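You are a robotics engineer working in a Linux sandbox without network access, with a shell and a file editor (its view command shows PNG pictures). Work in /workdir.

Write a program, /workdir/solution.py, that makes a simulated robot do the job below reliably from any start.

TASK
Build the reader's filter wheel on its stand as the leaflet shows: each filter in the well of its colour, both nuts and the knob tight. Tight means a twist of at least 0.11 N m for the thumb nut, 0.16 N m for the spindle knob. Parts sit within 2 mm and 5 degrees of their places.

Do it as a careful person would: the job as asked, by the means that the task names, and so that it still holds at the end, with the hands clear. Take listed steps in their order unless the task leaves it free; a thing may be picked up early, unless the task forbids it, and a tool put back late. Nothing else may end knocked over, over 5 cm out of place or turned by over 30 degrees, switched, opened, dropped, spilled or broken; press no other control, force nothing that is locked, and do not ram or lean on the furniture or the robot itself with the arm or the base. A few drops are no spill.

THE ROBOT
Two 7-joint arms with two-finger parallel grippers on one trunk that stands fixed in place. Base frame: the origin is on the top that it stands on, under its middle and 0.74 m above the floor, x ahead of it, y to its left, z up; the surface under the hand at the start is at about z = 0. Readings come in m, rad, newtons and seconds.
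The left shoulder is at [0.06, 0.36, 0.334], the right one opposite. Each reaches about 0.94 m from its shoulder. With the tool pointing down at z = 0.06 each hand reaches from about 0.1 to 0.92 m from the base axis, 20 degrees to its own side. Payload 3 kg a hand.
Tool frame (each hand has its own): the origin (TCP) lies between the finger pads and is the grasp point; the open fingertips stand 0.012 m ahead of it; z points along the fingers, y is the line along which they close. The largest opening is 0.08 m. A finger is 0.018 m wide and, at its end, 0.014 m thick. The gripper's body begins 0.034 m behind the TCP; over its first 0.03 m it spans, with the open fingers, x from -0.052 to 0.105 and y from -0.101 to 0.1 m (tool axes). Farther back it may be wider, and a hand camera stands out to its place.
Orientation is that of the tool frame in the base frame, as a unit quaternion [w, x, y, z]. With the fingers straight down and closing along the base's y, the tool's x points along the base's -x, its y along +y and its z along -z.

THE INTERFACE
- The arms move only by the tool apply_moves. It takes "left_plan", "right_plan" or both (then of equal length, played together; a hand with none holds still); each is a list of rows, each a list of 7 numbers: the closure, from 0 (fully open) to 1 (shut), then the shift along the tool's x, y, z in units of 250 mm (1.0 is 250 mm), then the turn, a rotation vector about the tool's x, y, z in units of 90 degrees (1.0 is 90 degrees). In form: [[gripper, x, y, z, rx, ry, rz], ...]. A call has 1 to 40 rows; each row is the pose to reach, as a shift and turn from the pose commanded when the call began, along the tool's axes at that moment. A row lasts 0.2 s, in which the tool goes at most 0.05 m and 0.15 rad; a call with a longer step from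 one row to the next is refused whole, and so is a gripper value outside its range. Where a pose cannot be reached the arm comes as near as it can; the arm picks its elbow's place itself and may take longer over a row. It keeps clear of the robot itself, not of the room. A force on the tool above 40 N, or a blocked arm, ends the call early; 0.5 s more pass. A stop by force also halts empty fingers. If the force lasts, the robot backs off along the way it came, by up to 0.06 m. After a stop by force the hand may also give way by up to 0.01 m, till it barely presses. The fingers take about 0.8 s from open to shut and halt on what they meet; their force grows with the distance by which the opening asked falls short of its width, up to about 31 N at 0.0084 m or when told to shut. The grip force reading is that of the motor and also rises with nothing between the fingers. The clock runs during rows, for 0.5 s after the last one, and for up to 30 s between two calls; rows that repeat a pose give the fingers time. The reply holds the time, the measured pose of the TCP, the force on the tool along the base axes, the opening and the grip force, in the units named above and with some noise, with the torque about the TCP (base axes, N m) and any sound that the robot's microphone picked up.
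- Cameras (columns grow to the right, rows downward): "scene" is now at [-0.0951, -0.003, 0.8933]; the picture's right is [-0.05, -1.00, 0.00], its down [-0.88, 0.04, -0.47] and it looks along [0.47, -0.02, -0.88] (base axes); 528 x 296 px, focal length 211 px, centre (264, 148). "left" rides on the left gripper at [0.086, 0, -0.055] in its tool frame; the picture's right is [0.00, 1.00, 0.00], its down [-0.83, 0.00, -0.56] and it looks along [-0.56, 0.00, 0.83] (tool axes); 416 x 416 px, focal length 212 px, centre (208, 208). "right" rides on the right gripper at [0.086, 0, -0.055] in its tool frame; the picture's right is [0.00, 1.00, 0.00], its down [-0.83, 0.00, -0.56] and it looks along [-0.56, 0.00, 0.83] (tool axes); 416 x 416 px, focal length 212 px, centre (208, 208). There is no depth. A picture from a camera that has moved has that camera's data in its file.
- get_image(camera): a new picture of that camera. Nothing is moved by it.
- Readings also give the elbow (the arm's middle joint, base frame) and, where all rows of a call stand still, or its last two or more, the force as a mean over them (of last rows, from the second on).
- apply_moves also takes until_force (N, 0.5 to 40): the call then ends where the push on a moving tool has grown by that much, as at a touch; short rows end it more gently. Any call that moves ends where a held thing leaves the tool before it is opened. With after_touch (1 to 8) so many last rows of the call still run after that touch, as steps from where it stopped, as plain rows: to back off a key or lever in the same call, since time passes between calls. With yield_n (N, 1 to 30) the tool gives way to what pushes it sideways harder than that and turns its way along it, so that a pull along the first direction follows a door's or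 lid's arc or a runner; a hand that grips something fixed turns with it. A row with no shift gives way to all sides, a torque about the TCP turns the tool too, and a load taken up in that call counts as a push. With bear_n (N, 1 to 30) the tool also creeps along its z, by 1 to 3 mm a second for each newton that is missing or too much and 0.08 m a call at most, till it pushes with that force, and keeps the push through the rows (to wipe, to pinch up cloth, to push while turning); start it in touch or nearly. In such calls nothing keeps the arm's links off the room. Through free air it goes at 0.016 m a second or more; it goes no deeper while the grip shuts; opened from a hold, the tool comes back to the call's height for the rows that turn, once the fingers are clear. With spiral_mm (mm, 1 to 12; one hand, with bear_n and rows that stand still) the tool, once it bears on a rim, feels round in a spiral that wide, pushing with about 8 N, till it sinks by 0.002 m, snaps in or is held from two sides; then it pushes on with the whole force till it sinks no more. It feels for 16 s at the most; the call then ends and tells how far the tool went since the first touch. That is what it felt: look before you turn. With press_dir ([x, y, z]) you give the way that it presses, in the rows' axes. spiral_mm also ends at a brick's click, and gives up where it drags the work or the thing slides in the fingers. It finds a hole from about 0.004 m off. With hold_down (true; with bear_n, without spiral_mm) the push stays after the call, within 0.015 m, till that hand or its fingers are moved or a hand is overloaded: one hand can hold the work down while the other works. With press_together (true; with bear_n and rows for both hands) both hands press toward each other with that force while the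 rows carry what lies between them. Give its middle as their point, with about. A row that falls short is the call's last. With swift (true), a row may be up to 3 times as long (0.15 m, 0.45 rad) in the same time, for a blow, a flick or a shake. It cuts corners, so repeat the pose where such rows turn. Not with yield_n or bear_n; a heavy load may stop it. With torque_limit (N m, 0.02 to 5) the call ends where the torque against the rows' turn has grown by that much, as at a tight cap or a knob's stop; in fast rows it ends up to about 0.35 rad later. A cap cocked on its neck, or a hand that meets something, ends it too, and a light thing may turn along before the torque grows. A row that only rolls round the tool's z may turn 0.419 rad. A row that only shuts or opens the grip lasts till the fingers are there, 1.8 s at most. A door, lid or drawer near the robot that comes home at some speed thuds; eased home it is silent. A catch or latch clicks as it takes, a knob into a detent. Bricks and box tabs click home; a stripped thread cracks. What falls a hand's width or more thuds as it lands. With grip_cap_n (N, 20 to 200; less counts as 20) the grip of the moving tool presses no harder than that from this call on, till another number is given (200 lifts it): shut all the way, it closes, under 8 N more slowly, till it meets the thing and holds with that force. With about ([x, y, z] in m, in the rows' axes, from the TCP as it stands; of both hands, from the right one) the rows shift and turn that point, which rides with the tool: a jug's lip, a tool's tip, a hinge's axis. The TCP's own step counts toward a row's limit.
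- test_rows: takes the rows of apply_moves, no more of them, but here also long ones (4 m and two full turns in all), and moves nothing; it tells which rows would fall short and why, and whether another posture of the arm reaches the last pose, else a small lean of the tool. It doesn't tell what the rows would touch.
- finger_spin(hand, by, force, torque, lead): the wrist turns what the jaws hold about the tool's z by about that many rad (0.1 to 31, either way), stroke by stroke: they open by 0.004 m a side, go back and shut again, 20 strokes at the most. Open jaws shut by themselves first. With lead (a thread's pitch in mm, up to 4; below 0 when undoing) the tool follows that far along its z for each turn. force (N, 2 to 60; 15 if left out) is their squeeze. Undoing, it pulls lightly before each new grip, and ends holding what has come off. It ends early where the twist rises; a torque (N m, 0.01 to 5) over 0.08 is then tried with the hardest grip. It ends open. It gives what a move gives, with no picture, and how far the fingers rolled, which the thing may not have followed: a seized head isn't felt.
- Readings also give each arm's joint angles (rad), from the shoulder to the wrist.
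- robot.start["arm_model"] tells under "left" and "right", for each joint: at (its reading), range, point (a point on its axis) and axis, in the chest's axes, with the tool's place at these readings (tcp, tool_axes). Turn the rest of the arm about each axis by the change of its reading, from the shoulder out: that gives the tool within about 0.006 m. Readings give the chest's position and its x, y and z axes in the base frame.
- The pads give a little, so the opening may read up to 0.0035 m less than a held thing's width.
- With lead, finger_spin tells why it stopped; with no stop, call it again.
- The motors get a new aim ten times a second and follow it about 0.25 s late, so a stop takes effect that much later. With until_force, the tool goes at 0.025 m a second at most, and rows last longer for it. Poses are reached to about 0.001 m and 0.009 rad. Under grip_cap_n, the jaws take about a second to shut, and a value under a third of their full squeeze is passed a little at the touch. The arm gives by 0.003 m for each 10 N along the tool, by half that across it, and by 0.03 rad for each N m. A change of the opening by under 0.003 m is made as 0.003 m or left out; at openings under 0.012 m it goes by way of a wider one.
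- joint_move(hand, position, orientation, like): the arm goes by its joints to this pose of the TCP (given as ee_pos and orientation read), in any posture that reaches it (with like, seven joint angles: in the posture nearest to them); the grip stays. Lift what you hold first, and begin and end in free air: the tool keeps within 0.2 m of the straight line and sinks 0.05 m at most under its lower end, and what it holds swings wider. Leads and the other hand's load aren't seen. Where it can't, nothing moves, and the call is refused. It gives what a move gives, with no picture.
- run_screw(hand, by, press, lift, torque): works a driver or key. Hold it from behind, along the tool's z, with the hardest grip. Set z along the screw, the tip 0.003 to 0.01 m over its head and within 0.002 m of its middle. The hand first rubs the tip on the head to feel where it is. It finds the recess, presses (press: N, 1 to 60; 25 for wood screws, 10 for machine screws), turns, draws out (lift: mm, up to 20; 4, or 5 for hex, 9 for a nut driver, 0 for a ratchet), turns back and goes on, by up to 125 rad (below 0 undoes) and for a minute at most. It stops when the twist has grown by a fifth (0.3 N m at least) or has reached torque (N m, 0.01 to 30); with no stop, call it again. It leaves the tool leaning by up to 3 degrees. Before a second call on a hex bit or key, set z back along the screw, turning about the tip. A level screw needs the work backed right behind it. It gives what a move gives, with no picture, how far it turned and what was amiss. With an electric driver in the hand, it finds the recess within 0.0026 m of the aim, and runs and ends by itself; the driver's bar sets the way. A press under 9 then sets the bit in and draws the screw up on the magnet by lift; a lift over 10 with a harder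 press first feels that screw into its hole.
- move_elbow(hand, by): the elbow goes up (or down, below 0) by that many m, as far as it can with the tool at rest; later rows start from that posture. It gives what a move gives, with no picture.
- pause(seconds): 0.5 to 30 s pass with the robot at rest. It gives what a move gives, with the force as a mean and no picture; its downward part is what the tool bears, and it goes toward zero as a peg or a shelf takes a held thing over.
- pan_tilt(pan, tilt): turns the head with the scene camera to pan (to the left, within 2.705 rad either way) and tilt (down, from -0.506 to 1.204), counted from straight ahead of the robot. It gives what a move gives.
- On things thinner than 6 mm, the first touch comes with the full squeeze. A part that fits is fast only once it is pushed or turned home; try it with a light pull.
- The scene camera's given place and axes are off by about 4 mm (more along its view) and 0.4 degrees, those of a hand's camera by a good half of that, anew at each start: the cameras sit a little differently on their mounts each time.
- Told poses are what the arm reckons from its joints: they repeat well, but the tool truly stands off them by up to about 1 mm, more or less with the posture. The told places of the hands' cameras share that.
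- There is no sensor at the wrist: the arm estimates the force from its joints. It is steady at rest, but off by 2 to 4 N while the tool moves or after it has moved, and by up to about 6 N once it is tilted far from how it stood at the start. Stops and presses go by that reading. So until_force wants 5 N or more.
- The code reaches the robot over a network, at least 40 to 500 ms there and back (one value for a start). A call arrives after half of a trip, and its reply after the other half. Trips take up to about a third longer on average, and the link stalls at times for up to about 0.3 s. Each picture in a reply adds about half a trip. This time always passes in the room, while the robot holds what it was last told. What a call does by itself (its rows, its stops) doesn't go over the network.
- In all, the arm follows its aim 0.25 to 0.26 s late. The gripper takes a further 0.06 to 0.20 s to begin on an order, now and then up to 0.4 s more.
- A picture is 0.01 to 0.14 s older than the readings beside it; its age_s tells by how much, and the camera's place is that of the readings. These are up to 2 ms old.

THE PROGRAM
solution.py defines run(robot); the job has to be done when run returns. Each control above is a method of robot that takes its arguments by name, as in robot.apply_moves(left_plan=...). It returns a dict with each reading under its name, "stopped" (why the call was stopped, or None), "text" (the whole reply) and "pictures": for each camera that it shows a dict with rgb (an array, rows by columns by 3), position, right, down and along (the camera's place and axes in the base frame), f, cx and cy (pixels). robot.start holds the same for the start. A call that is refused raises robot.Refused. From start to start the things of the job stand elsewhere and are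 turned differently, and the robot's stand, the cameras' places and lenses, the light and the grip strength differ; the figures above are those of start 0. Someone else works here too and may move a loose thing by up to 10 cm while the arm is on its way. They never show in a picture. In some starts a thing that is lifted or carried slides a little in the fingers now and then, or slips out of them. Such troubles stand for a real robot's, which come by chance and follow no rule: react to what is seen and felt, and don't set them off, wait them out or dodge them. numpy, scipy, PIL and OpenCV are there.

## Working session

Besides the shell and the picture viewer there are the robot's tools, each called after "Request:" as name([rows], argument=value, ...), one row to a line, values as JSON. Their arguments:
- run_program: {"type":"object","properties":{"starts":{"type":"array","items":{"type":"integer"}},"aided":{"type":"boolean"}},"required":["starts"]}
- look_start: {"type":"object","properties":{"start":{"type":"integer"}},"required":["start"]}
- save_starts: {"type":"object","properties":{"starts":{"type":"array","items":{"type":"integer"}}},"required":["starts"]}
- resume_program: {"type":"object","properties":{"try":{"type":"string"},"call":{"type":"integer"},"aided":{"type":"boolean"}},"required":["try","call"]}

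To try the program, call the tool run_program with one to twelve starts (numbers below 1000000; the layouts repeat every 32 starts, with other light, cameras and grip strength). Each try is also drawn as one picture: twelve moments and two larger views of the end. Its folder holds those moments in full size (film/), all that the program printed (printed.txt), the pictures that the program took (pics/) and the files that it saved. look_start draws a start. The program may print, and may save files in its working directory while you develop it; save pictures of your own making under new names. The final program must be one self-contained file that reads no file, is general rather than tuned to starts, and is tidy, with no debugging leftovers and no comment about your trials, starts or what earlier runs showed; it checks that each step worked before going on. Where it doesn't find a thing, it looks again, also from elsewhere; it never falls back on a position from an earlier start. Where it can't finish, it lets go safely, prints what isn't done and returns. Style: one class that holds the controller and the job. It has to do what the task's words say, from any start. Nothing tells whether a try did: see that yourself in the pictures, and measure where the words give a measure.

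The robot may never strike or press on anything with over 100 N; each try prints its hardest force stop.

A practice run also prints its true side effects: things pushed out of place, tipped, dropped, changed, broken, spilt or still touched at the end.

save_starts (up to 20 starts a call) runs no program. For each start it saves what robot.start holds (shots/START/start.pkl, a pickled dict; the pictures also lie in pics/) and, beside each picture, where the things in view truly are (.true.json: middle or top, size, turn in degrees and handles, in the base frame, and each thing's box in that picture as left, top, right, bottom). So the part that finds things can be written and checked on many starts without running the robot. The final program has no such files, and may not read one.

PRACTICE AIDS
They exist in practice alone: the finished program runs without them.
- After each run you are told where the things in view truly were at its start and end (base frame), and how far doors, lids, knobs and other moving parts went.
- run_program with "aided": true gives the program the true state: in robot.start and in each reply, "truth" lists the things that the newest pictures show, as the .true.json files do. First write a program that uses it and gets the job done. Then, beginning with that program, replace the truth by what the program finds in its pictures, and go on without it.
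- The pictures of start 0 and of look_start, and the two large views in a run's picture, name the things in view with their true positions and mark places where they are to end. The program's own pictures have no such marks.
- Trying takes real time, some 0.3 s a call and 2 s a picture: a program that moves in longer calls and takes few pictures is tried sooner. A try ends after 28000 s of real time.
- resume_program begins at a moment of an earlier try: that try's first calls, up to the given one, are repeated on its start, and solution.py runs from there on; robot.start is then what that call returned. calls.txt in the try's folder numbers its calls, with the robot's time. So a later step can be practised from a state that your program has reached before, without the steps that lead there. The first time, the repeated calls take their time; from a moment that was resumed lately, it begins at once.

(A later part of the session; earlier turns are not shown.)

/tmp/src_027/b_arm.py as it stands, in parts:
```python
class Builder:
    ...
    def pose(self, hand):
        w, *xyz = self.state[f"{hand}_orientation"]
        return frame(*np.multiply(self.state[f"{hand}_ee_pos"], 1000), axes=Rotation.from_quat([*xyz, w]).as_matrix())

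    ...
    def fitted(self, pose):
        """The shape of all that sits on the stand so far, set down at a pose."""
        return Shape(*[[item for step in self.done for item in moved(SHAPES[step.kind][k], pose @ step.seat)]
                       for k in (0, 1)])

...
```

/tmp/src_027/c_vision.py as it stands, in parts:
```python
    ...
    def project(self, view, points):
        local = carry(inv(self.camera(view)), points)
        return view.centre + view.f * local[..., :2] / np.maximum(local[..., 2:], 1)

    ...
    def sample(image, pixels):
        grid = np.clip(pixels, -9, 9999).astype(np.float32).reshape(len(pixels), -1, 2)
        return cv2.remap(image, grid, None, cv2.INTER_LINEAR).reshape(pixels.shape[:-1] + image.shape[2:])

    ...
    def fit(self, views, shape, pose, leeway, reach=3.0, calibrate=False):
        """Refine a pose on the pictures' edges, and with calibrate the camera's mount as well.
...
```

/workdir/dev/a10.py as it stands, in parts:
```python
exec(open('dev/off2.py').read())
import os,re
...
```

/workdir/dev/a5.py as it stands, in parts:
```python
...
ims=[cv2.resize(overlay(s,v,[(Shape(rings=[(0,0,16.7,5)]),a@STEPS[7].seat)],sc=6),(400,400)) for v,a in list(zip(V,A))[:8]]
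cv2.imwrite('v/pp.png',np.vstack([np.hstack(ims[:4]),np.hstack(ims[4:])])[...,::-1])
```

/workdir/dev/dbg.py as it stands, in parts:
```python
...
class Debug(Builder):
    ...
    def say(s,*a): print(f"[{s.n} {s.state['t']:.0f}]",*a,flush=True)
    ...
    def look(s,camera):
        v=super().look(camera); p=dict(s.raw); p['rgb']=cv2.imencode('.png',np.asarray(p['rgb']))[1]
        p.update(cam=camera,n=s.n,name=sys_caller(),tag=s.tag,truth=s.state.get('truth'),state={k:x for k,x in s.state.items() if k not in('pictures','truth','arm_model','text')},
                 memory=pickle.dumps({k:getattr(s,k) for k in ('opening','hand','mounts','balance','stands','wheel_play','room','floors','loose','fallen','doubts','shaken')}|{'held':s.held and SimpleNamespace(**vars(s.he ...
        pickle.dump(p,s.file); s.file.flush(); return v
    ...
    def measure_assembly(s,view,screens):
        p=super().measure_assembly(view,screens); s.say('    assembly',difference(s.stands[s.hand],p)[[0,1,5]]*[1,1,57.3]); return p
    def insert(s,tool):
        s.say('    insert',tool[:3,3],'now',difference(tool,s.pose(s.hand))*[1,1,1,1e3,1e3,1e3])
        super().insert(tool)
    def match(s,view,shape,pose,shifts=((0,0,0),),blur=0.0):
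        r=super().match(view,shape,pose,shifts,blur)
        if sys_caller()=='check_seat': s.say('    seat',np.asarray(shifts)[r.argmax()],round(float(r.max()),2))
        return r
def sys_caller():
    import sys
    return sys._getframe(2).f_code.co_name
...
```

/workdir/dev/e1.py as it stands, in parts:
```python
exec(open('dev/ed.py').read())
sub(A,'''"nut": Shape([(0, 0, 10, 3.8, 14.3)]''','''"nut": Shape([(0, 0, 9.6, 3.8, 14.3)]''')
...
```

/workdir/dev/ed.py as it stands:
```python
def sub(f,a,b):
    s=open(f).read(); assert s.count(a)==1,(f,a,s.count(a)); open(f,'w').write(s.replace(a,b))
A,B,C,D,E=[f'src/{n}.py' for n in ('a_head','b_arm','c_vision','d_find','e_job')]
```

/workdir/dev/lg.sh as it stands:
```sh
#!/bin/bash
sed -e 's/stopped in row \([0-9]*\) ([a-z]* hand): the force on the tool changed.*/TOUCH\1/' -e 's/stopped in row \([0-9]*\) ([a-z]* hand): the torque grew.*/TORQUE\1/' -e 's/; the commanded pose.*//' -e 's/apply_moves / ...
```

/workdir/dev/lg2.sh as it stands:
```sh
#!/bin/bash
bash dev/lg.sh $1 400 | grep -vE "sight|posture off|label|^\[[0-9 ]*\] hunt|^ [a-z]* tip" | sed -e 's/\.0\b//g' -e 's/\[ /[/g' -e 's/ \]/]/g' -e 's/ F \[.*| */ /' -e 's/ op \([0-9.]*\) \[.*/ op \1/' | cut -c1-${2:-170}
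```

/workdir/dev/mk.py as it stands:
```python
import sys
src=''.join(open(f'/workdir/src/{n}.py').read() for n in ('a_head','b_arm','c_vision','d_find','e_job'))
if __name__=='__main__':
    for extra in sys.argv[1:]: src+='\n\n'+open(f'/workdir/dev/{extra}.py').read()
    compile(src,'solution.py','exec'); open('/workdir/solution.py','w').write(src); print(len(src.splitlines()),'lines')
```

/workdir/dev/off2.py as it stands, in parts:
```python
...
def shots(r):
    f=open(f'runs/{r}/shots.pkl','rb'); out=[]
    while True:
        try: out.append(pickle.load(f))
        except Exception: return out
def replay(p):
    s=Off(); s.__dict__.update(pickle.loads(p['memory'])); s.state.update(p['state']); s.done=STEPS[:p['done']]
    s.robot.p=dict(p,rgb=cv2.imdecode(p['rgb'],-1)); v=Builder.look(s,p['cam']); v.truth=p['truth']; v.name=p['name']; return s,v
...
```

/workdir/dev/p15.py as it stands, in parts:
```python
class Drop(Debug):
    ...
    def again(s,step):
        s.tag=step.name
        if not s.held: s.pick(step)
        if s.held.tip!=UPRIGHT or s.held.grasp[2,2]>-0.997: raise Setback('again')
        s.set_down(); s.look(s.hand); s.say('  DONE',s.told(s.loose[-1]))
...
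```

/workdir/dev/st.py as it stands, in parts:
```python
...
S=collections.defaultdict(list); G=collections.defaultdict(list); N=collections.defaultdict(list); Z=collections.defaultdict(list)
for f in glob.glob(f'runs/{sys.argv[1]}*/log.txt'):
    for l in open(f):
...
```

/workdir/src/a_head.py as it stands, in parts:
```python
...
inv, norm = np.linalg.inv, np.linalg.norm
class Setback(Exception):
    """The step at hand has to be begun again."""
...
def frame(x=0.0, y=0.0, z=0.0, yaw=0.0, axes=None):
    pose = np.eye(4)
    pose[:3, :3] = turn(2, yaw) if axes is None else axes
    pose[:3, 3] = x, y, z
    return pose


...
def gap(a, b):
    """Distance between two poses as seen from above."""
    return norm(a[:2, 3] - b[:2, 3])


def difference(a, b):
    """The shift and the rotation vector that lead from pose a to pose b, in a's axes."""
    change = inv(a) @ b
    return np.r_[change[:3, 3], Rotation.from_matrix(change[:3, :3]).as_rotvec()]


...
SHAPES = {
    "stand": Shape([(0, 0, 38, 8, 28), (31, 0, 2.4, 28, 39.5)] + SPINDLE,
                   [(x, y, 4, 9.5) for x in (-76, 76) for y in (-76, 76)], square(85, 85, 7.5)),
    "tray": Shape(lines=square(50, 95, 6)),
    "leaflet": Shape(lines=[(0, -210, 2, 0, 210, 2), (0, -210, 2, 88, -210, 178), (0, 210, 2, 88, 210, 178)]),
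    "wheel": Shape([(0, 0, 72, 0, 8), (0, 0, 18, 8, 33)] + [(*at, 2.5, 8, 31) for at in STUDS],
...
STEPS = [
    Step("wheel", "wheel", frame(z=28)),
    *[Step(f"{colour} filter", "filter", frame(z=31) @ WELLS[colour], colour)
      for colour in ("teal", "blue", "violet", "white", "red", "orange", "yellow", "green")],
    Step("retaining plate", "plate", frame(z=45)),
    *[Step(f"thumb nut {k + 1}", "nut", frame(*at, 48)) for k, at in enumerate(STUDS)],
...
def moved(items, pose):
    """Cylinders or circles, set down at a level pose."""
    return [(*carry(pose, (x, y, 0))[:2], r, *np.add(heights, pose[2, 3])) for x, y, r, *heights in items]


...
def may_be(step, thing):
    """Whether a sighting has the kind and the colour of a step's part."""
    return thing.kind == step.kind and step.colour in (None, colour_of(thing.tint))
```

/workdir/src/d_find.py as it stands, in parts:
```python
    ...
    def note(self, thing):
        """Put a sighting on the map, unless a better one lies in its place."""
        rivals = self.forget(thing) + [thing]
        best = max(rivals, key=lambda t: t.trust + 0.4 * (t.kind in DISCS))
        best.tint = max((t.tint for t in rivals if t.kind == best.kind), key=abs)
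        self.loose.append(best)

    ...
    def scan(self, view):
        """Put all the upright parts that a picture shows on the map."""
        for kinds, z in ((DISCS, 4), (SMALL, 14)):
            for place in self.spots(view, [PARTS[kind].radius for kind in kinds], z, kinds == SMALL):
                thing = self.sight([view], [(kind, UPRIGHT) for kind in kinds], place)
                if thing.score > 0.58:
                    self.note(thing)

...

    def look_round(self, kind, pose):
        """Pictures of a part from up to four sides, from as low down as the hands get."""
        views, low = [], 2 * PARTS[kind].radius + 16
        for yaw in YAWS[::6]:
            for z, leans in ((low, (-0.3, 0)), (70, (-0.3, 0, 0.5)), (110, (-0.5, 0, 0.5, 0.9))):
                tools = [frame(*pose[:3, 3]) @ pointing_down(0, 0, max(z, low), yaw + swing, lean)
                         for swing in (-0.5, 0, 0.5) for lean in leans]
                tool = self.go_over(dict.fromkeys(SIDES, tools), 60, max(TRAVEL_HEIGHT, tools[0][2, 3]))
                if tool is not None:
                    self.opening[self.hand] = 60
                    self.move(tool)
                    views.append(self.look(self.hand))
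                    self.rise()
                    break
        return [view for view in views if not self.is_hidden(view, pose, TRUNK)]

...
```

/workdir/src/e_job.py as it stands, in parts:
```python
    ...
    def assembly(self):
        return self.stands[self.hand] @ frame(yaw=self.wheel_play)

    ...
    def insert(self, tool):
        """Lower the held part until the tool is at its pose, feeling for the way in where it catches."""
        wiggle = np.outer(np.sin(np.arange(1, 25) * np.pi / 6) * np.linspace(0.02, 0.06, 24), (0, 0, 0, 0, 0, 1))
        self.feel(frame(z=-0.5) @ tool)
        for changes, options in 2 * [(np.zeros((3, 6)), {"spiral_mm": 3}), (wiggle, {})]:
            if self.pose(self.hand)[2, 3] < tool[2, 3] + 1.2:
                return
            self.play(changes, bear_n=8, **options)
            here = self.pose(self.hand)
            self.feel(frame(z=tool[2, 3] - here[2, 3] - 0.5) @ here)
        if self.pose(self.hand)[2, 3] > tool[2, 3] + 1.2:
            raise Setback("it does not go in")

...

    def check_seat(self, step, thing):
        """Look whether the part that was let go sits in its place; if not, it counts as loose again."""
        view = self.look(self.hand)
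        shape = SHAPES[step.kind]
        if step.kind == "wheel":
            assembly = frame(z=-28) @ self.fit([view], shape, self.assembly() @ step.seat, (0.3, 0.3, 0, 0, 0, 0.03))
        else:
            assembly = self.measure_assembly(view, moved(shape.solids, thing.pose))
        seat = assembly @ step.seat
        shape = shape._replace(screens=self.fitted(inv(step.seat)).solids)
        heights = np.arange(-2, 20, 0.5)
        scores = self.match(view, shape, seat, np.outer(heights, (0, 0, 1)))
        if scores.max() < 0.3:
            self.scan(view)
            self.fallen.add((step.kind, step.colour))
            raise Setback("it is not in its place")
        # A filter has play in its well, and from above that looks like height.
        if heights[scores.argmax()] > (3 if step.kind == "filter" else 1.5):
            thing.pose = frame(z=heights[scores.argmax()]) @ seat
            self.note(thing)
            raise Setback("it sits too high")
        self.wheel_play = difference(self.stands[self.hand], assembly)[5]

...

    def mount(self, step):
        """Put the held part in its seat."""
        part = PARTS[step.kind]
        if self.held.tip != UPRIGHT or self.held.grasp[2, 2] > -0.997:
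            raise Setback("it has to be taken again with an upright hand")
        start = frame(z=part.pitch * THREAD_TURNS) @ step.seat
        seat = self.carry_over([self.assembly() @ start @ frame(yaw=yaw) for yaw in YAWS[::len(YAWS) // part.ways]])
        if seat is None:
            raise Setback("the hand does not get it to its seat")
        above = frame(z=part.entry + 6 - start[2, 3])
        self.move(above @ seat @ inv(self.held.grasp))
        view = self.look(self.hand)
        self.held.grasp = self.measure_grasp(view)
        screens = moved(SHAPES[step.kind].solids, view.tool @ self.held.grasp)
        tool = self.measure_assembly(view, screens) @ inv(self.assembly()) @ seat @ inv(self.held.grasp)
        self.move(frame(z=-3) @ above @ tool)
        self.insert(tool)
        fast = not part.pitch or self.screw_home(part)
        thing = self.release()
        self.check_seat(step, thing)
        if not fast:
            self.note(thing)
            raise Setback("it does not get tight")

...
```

```bash
cd /workdir; cat > dev/e2.py <<'X'
exec(open('dev/ed.py').read())
s=open(E).read(); a=s.index('    def check_seat'); b=s.index('    def mount(')
s=s[:a]+'''    def measure_seat(self, step, view):
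        """The pose of a step's seat as a picture shows it, with the part in it."""
        shape, seat = SHAPES[step.kind], self.assembly() @ step.seat
        if step.kind == "wheel":
            return self.fit([view], shape, seat, (0.3, 0.3, 0, 0, 0, 0.03))
        return self.measure_assembly(view, moved(shape.solids, seat)) @ step.seat

    def height_in_seat(self, step, views):
        """How high over its seat some pictures show a step's part; infinite if they don't show it there."""
        shape = SHAPES[step.kind]._replace(screens=self.fitted(inv(step.seat)).solids)
        shifts = np.outer(np.arange(-2, 20, 0.5), (0, 0, 1))
        scores = np.mean([self.match(view, shape, self.measure_seat(step, view), shifts) for view in views], 0)
        return shifts[scores.argmax(), 2] if scores.max() > 0.3 else np.inf

    def check_seat(self, step, thing):
        """Look whether the part that was let go sits in its place; if not, it counts as loose again.

        From one side alone, a part that is off centre seems to be too high or too low.
        """
        view = self.look(self.hand)
        seat, height = self.measure_seat(step, view), self.height_in_seat(step, [view])
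        play = difference(self.stands[self.hand] @ step.seat, seat)[5]
        if height > 1.5:
            height = self.height_in_seat(step, self.look_round(step.kind, seat) or [view])
        if height == np.inf:
            self.scan(view)
            self.fallen.add((step.kind, step.colour))
            raise Setback("it is not in its place")
        if height > 2:
            thing.pose = frame(z=height) @ seat
            self.note(thing)
            raise Setback("it sits too high")
        self.wheel_play = play

    def check_filters(self):
        """Whether all filters still sit in their wells. One that has been knocked out has to be done again."""
        views = self.look_round("wheel", self.assembly() @ self.done[0].seat)
        assemblies = [self.measure_assembly(view, []) for view in views]
        count, self.shaken = len(self.done), False
        for step in self.done[1:]:
            shape = SHAPES["filter"]._replace(screens=self.fitted(inv(step.seat)).solids)
            if views and all(self.match(view, shape, at @ step.seat)[0] < 0.4 for view, at in zip(views, assemblies)):
                print(f"The {step.name} has been knocked out of its seat.")
                self.done.remove(step)
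                self.fallen.add((step.kind, step.colour))
        return len(self.done) == count

'''+s[b:]
open(E,'w').write(s)
sub(E,'''        if self.pose(self.hand)[2, 3] > tool[2, 3] + 1.2:
            raise''','''        if self.pose(self.hand)[2, 3] > tool[2, 3] + 2:
            raise''')
d=open('dev/dbg.py').read()
d=d.replace("if sys_caller()=='check_seat': s.say('    seat',np.asarray(shifts)[r.argmax()],round(float(r.max()),2))","if len(r)==44: s.say('    seat',np.asarray(shifts)[r.argmax()],round(float(r.max()),2))")
d=d.replace("    def insert(s,tool):","    def height_in_seat(s,step,views):\n        h=super().height_in_seat(step,views)\n        if len(views)>1: s.say('   ALL ROUND',len(views),h)\n        return h\n    def insert(s,tool):")
open('dev/dbg.py','w').write(d)
X
python3 dev/e2.py; cat > dev/a11.py <<'E'
exec(open('dev/off2.py').read())
import collections
# multi-view heights from the audit pictures and single views of every check
H=collections.defaultdict(list)
for r in sorted(glob.glob('runs/029*')):
    r=r[5:]; P=shots(r)
    for p in P:
        if p['name']=='check_seat':
            s,v=replay(p); step=[x for x in STEPS if x.name==p['tag']][0]; H[step.kind].append(s.height_in_seat(step,[v]))
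    L=[p for p in P if p['name']=='look_round' and p['done']>=2]
    for k in range(0,len(L)-3,4):
        V=[replay(p) for p in L[k:k+4]]; s=V[-1][0]; n=L[k]['done']; out=[]
        if gap(V[0][1].tool,s.assembly())>80: continue
        for j in range(1,n+1):
            s.done=STEPS[:j]; out.append(float(s.height_in_seat(STEPS[j],[v for _,v in V])))
        print(r,L[k]['n'],L[k]['tag'],out)
for k in H: print(k,dict(sorted(collections.Counter(map(float,H[k])).items())))
E
python3 dev/a11.py
```

```text
029_start36 262 retaining plate [0.5, 0.5, 0.5, 0.0, 0.5, 0.5, 0.0, 0.5, -1.0]
wheel {0.0: 5, 0.5: 6, 1.0: 1}
filter {-2.0: 2, -1.5: 7, -1.0: 9, -0.5: 24, 0.0: 30, 0.5: 17, 1.0: 7}
plate {0.5: 4, 1.0: 5, 1.5: 3}
nut {-0.5: 6, 0.0: 7, 0.5: 8, 1.0: 2, 1.5: 2}
pulley {-1.5: 1, -1.0: 1, -0.5: 1, 0.0: 6, 0.5: 2, 1.0: 1}
knob {-1.0: 1, -0.5: 3, 0.0: 5, 0.5: 3}
```

```bash
cd /workdir; cat > dev/p18.py <<'E'
class Debug(Debug):
    CAP=4000
    def height_in_seat(s,step,views):
        h=super().height_in_seat(step,views)
        return 5 if len(views)==1 else h
    def find(s,step):
        if step.name=='yellow filter' and s.attempt==0:
            for t in s.loose:
                if may_be(step,t): t.tint=0.7+0j; s.say('CORRUPT tint')
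        if step.name=='drive pulley' and s.attempt==0:
            for t in s.loose:
                if may_be(step,t): t.kind='knob'; t.trust=2; s.say('CORRUPT kind')
        return super().find(step)
E
python3 dev/mk.py dbg p18; cat > dev/fin.py <<'E'
exec(open('dev/off2.py').read())
ims=[]
for r in sorted(glob.glob(f'runs/{sys.argv[1]}*')):
    P=[p for p in shots(r[5:]) if p['name']=='check_seat' and p['tag']=='green filter']
    if not P: continue
    s,v=replay(P[-1]); g=np.arange(-80,80,.4); G=np.stack(np.meshgrid(-g,-g,indexing='ij'),-1); X=np.dstack([G+s.assembly()[:2,3],np.full(G.shape[:2],40.)])
    im=s.sample(v.rgb,s.project(v,X)); im=np.clip(255*(im/np.percentile(im,97))**.7,0,255).astype(np.uint8)[...,::-1].copy(); cv2.putText(im,r[9:],(5,20),0,.6,(0,255,255)); ims.append(im)
while len(ims)%4: ims.append(ims[0]*0)
cv2.imwrite('v/pp.png',np.vstack([np.hstack(ims[i:i+4]) for i in range(0,len(ims),4)]))
E
python3 dev/fin.py 029
```

```text
1497 lines
```

View /workdir/v/pp.png

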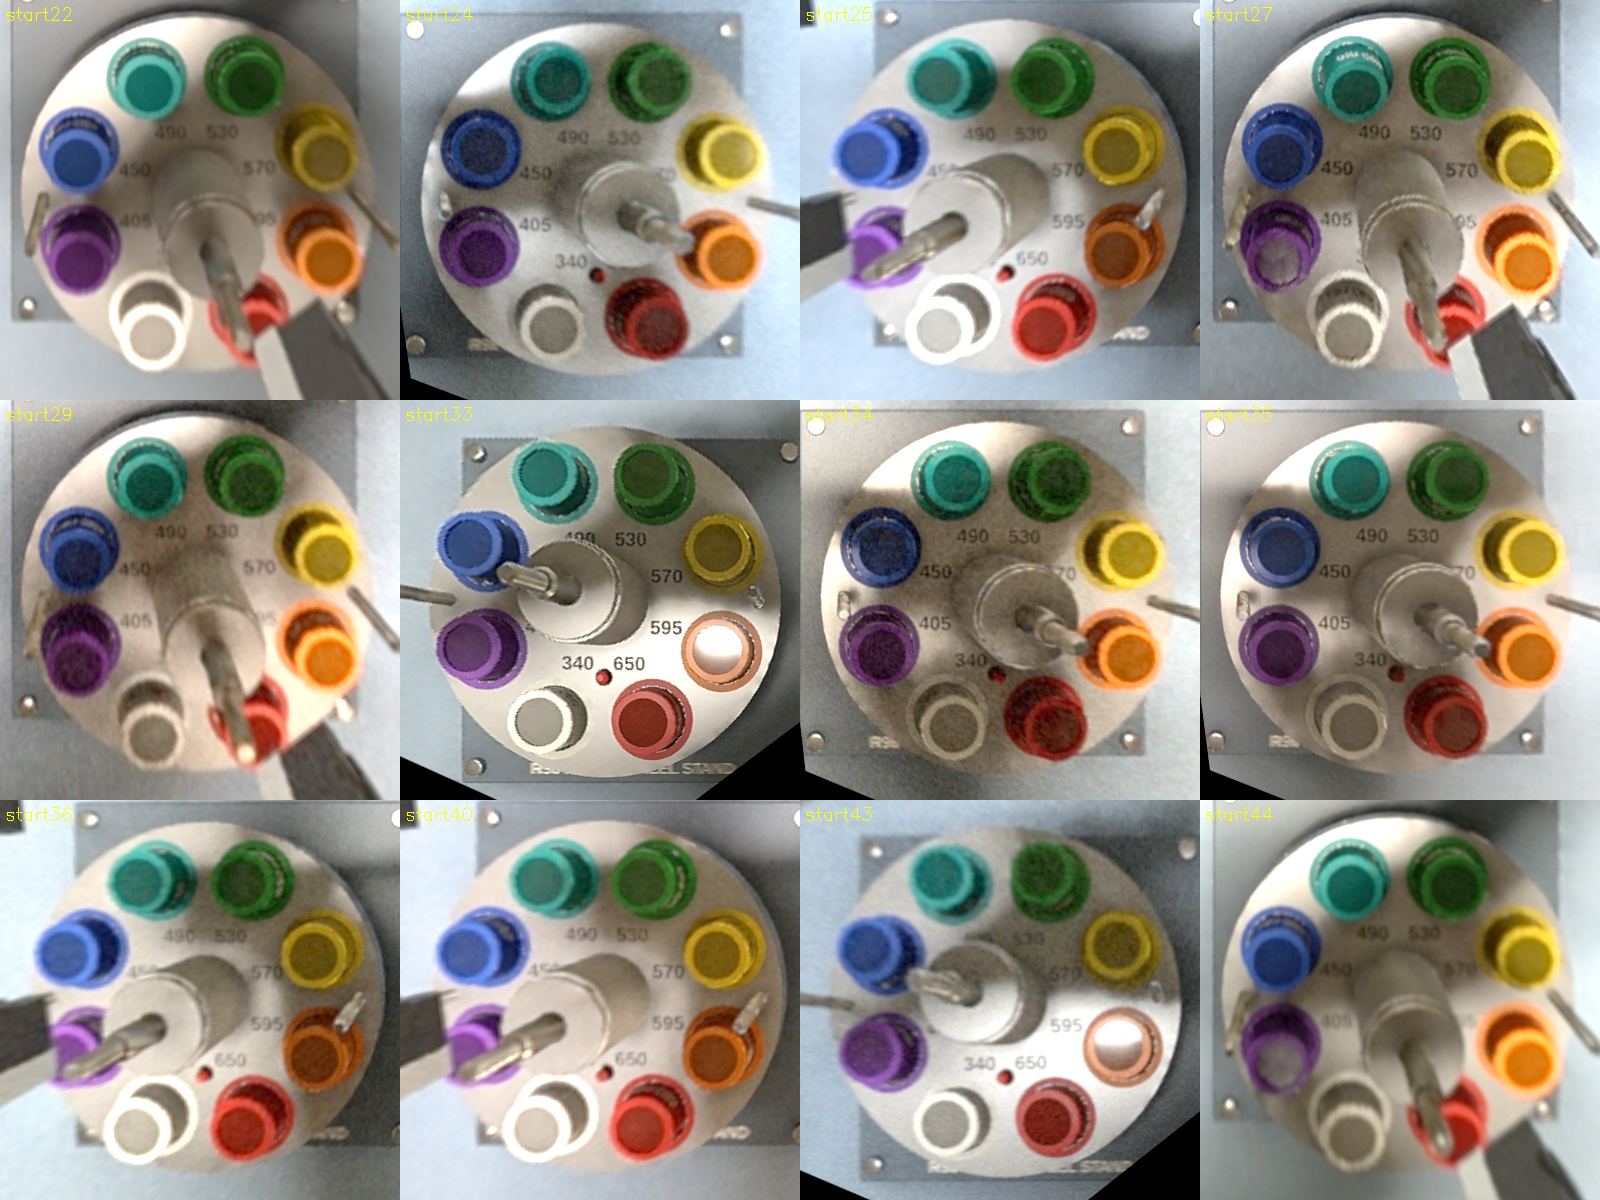

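Request:
run_program(starts=[46,48], aided=true)

```text
start 46: the program ran to its end; ended at 1636 s after 896 calls; force stops 0; side effects: none; picture: runs/030_start46/film.png
truly, at the start (base frame, m): filter wheel middle [0.157, 0.205, 0.017], turned -157.0 degrees; optical filter middle [0.466, -0.313, 0.007], turned -17.0 degrees; optical filter middle [0.437, -0.081, 0.007], turned 6.0 degrees; optical filter middle [0.559, -0.354, 0.007], turned -158.0 degrees; optical filter middle [0.527, -0.214, 0.007], turned -159.0 degrees; optical filter middle [0.437, -0.267, 0.007], turned -91.0 degrees; retaining plate middle [0.317, 0.438, 0.008], turned 173.0 degrees; drive pulley middle [0.08, -0.05, 0.007], turned 103.0 degrees; spindle knob middle [0.465, -0.204, 0.01], turned -174.0 degrees; leaflet middle [0.591, 0.093, 0.133], turned -91.0 degrees; filter holder middle [0.305, -0.18, 0.004], turned -90.0 degrees
truly, at the end (base frame, m): filter wheel middle [0.33, 0.045, 0.045], turned -91.0 degrees; optical filter middle [0.282, 0.065, 0.038], turned 5.0 degrees; optical filter middle [0.31, 0.093, 0.038], turned 33.0 degrees; optical filter middle [0.35, 0.093, 0.038], turned -135.0 degrees; optical filter middle [0.378, 0.064, 0.038], turned 29.0 degrees; optical filter middle [0.377, 0.024, 0.038], turned -46.0 degrees; optical filter middle [0.349, -0.003, 0.038], turned 75.0 degrees; optical filter middle [0.309, -0.003, 0.038], turned 118.0 degrees; optical filter middle [0.281, 0.025, 0.038], turned 21.0 degrees; retaining plate middle [0.33, 0.045, 0.053], turned 90.0 degrees; drive pulley middle [0.33, 0.045, 0.069], turned -107.0 degrees; thumb nut middle [0.329, -0.018, 0.055], turned 158.0 degrees; thumb nut middle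 [0.331, 0.108, 0.055], turned 82.0 degrees; spindle knob middle [0.33, 0.045, 0.086], turned -174.0 degrees; leaflet middle [0.591, 0.093, 0.133], turned -91.0 degrees; filter holder middle [0.305, -0.18, 0.004], turned -90.0 degrees
yellow filter: the yellow filter is nowhere to be seen; trying again.
drive pulley: the drive pulley is nowhere to be seen; trying again.
The filter wheel is built.

start 48: the program ran to its end; ended at 2035 s after 982 calls; force stops 0; side effects: none; picture: runs/030_start48/film.png
truly, at the start (base frame, m): filter wheel middle [0.137, 0.159, 0.017], turned -102.0 degrees; optical filter middle [0.198, -0.093, 0.007], turned 19.0 degrees; optical filter middle [0.518, -0.344, 0.007], turned -43.0 degrees; optical filter middle [0.404, -0.339, 0.007], turned 95.0 degrees; optical filter middle [0.472, -0.035, 0.007], turned 65.0 degrees; optical filter middle [0.46, 0.022, 0.007], turned -122.0 degrees; optical filter middle [0.268, -0.123, 0.011], turned 175.0 degrees; optical filter middle [0.177, 0.0, 0.007], turned -115.0 degrees; optical filter middle [0.558, -0.279, 0.007], turned 162.0 degrees; retaining plate middle [0.496, 0.466, 0.008], turned 119.0 degrees; drive pulley middle [0.473, -0.136, 0.007], turned -59.0 degrees; thumb nut middle [0.398, -0.275, 0.007], turned 168.0 degrees; spindle knob middle [0.521, -0.217, 0.01], turned -140.0 degrees; leaflet middle [0.626, 0.063, 0.133], turned -88.0 degrees; filter holder middle [0.292, -0.191, 0.004], turned -90.0 degrees
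truly, at the end (base frame, m): filter wheel middle [0.33, 0.045, 0.045], turned -90.0 degrees; optical filter middle [0.283, 0.065, 0.038], turned -4.0 degrees; optical filter middle [0.311, 0.093, 0.038], turned -21.0 degrees; optical filter middle [0.351, 0.093, 0.038], turned 11.0 degrees; optical filter middle [0.378, 0.064, 0.038], turned 57.0 degrees; optical filter middle [0.378, 0.024, 0.038], turned -175.0 degrees; optical filter middle [0.35, -0.003, 0.038], turned 108.0 degrees; optical filter middle [0.31, -0.003, 0.038], turned -154.0 degrees; optical filter middle [0.282, 0.025, 0.038], turned 169.0 degrees; retaining plate middle [0.33, 0.045, 0.053], turned 89.0 degrees; drive pulley middle [0.33, 0.045, 0.069], turned -179.0 degrees; thumb nut middle [0.331, 0.108, 0.055], turned 84.0 degrees; thumb nut middle [0.33, -0.018, 0.055], turned 167.0 degrees; spindle knob middle [0.33, 0.045, 0.086], turned -124.0 degrees; filter holder middle [0.292, -0.191, 0.004], turned -90.0 degrees
blue filter: it is not where it was; trying again.
yellow filter: the yellow filter is nowhere to be seen; trying again.
drive pulley: the drive pulley is nowhere to be seen; trying again.
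The filter wheel is built.
```

```bash
cd /workdir; for s in 46 48; do grep -h "ALL ROUND" runs/030_start$s/log.txt | awk '{printf "%s/%s ",$(NF-1),$NF}'; echo; done; bash dev/lg2.sh 030_start48 190 | sed -n '/== yellow/,/== green/p' | grep -v "seat\|assembly" | head -50; bash dev/lg2.sh 030_start48 190 | sed -n '/== drive/,/== spindle/p' | grep -v "seat\|assembly" | head -60
```

```text
4/0.0 4/0.0 4/-0.5 4/-0.5 4/0.5 4/0.0 4/0.0 4/0.0 4/-1.0 4/0.5 4/0.0 4/0.5 4/0.0 4/0.0 
4/0.0 4/-0.5 4/0.0 4/-0.5 4/0.0 4/0.0 4/-0.5 4/0.0 4/0.0 4/0.5 4/0.5 4/0.0 4/0.0 4/0.0 
[309 447] == yellow filter
[309 447] CORRUPT tint
yellow filter: the yellow filter is nowhere to be seen; trying again.
[369 627] == yellow filter
[383 686] inspect filter tip0 yellow [354.2 12.5 36.] yaw -0 slant 0 score 0.63 TRUE []
[405 721] -> None
[416 769] inspect filter tip0 yellow [270.1 -123.3 7.] yaw -0 slant 0 score 0.86 TRUE [('filter', [268, -123, 11], 175, 0)]
[436 806] -> filter tip2 yellow [268.5 -124.8 7.] yaw 0 slant 0 score 0.85 TRUE [('filter', [268, -123, 11], 175, 0)]
[438 816] reach left [270.62 -126.01 23.5] yaw 2.62 lean -0.55 tip 2 True w 25 op 39
[440 820] {uf} [271.3 -126.1 23.6] 
yellow filter: it has to be taken again with an upright hand; trying again.
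[447 838] {uf} [390.3 -202.2 18.1] 
[449 842] == yellow filter
[449 842] inspect filter tip1 yellow [390.3 -210.3 0.] yaw -90 slant 0 score 9.00 TRUE [('filter', [394, -213, 13], -176, 90)]
[471 874] -> filter tip1 yellow [394.3 -212.3 0.] yaw -88 slant 0 score 0.76 TRUE [('filter', [394, -213, 13], -176, 90)]
[473 887] reach right [394.54 -220.3 16.5] yaw 1.61 lean -0.55 tip 1 True w 25 op 39
[475 891] {uf} [394.7 -220.3 15.9] 
yellow filter: it has to be taken again with an upright hand; trying again.
[481 905] {uf} [419.6 -327.9 16.6] 
[483 908] == yellow filter
[483 908] inspect filter tip0 yellow [419.6 -330.4 0.] yaw -90 slant 0 score 9.00 TRUE [('filter', [419, -330, 7], -132, 180)]
[503 938] -> filter tip2 yellow [419.3 -330.2 0.] yaw -90 slant 0 score 0.92 TRUE [('filter', [419, -330, 7], -132, 180)]
[506 949] reach left [418.7 -327.81 16.5] yaw -1.31 lean -0.55 tip 2 True w 25 op 39
[508 953] {uf} [419.4 -327.8 17.3] 
yellow filter: it has to be taken again with an upright hand; trying again.
[515 968] {uf} [389.9 -201.9 16.8] 
[517 971] == yellow filter
[517 971] inspect filter tip1 yellow [389.9 -209.9 0.] yaw -90 slant 0 score 9.00 TRUE [('filter', [390, -210, 12], 0, 90)]
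[539 1003] -> filter tip1 yellow [390.5 -209.6 0.] yaw -91 slant 0 score 0.77 TRUE [('filter', [390, -210, 12], 0, 90)]
[541 1016] reach right [390.36 -217.57 16.5] yaw 1.55 lean -0.55 tip 1 True w 25 op 39
[543 1019] {uf} [390.3 -217.1 16.] 
yellow filter: it has to be taken again with an upright hand; trying again.
[549 1034] {uf} [419.6 -326.4 17.2] 
[551 1037] == yellow filter
[551 1037] inspect filter tip0 yellow [419.6 -328.9 0.] yaw -90 slant 0 score 9.00 TRUE [('filter', [420, -330, 7], -34, 0)]
[571 1066] -> filter tip0 yellow [419.9 -330. 0.] yaw -90 slant 0 score 0.91 TRUE [('filter', [420, -330, 7], -34, 0)]
[573 1075] reach right [419.88 -330.01 19.5] yaw 1.57 lean -0.00 tip 0 True w 25 op 39
[577 1081] {uf} [420.3 -329.8 20.3] 
[584 1089] grasp [-0.02 0. 20.3] w 23.3 moved [-0.03 -0.73 0.16]
[585 1091] insert [350.09 -3.16 51.46] now [-0.92 -0.14 -11.74 -4.14 1.86 -4.83]
[586 1093] {uf} [350.4 -3.4 51.4] 
[610 1130] ALL ROUND 4 0
[610 1130] == green filter
[802 1606] == drive pulley
[802 1606] CORRUPT kind
drive pulley: the drive pulley is nowhere to be seen; trying again.
[859 1776] == drive pulley
[861 1779] inspect pulley tip0 white [475. -135.5 -0.] yaw -0 slant 0 score 0.78 TRUE [('pulley', [473, -136, 7], -59, 0)]
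[883 1814] -> pulley tip0 white [473.4 -136.5 0.] yaw 0 slant 0 score 0.76 TRUE [('pulley', [473, -136, 7], -59, 0)]
[885 1826] reach left [473.41 -136.49 14.5] yaw 0.52 lean -0.00 tip 0 True w 43 op 57
[889 1831] {uf} [473. -137.4 13.7] 
[896 1840] grasp [-1.09 0. 13.7] w 41.7 moved [0.13 0.27 -0.77]
[897 1842] insert [330.35 44.14 74.94] now [0.03 -0.1 -29.56 2.84 -1.05 -2.23]
[898 1845] {uf} [330.2 44.7 76.4] 
[899 1849] {'bear_n': 8, 'spiral_mm': 3} [329.8 45.4 76.5] stopped in row 3 (left hand): it sank and bears again, or is held from two sides
[900 1850] {uf} [329.9 45.3 76.5] 
[901 1856] {'bear_n': 8} [330. 45.1 76.5] 
[902 1857] {uf} [330. 45.1 76.5] 
[903 1862] {'bear_n': 8, 'spiral_mm': 3} [329.3 44.9 76.5] stopped in row 3 (left hand): it sank and bears again, or is held from two sides
[904 1863] {uf} [329.3 44.9 76.5] 
[905 1869] {'bear_n': 8} [329.7 44.8 76.3] 
[906 1870] {uf} [329.7 44.8 76.3] 
[926 1893] ALL ROUND 4 0
[926 1893] == spindle knob
```

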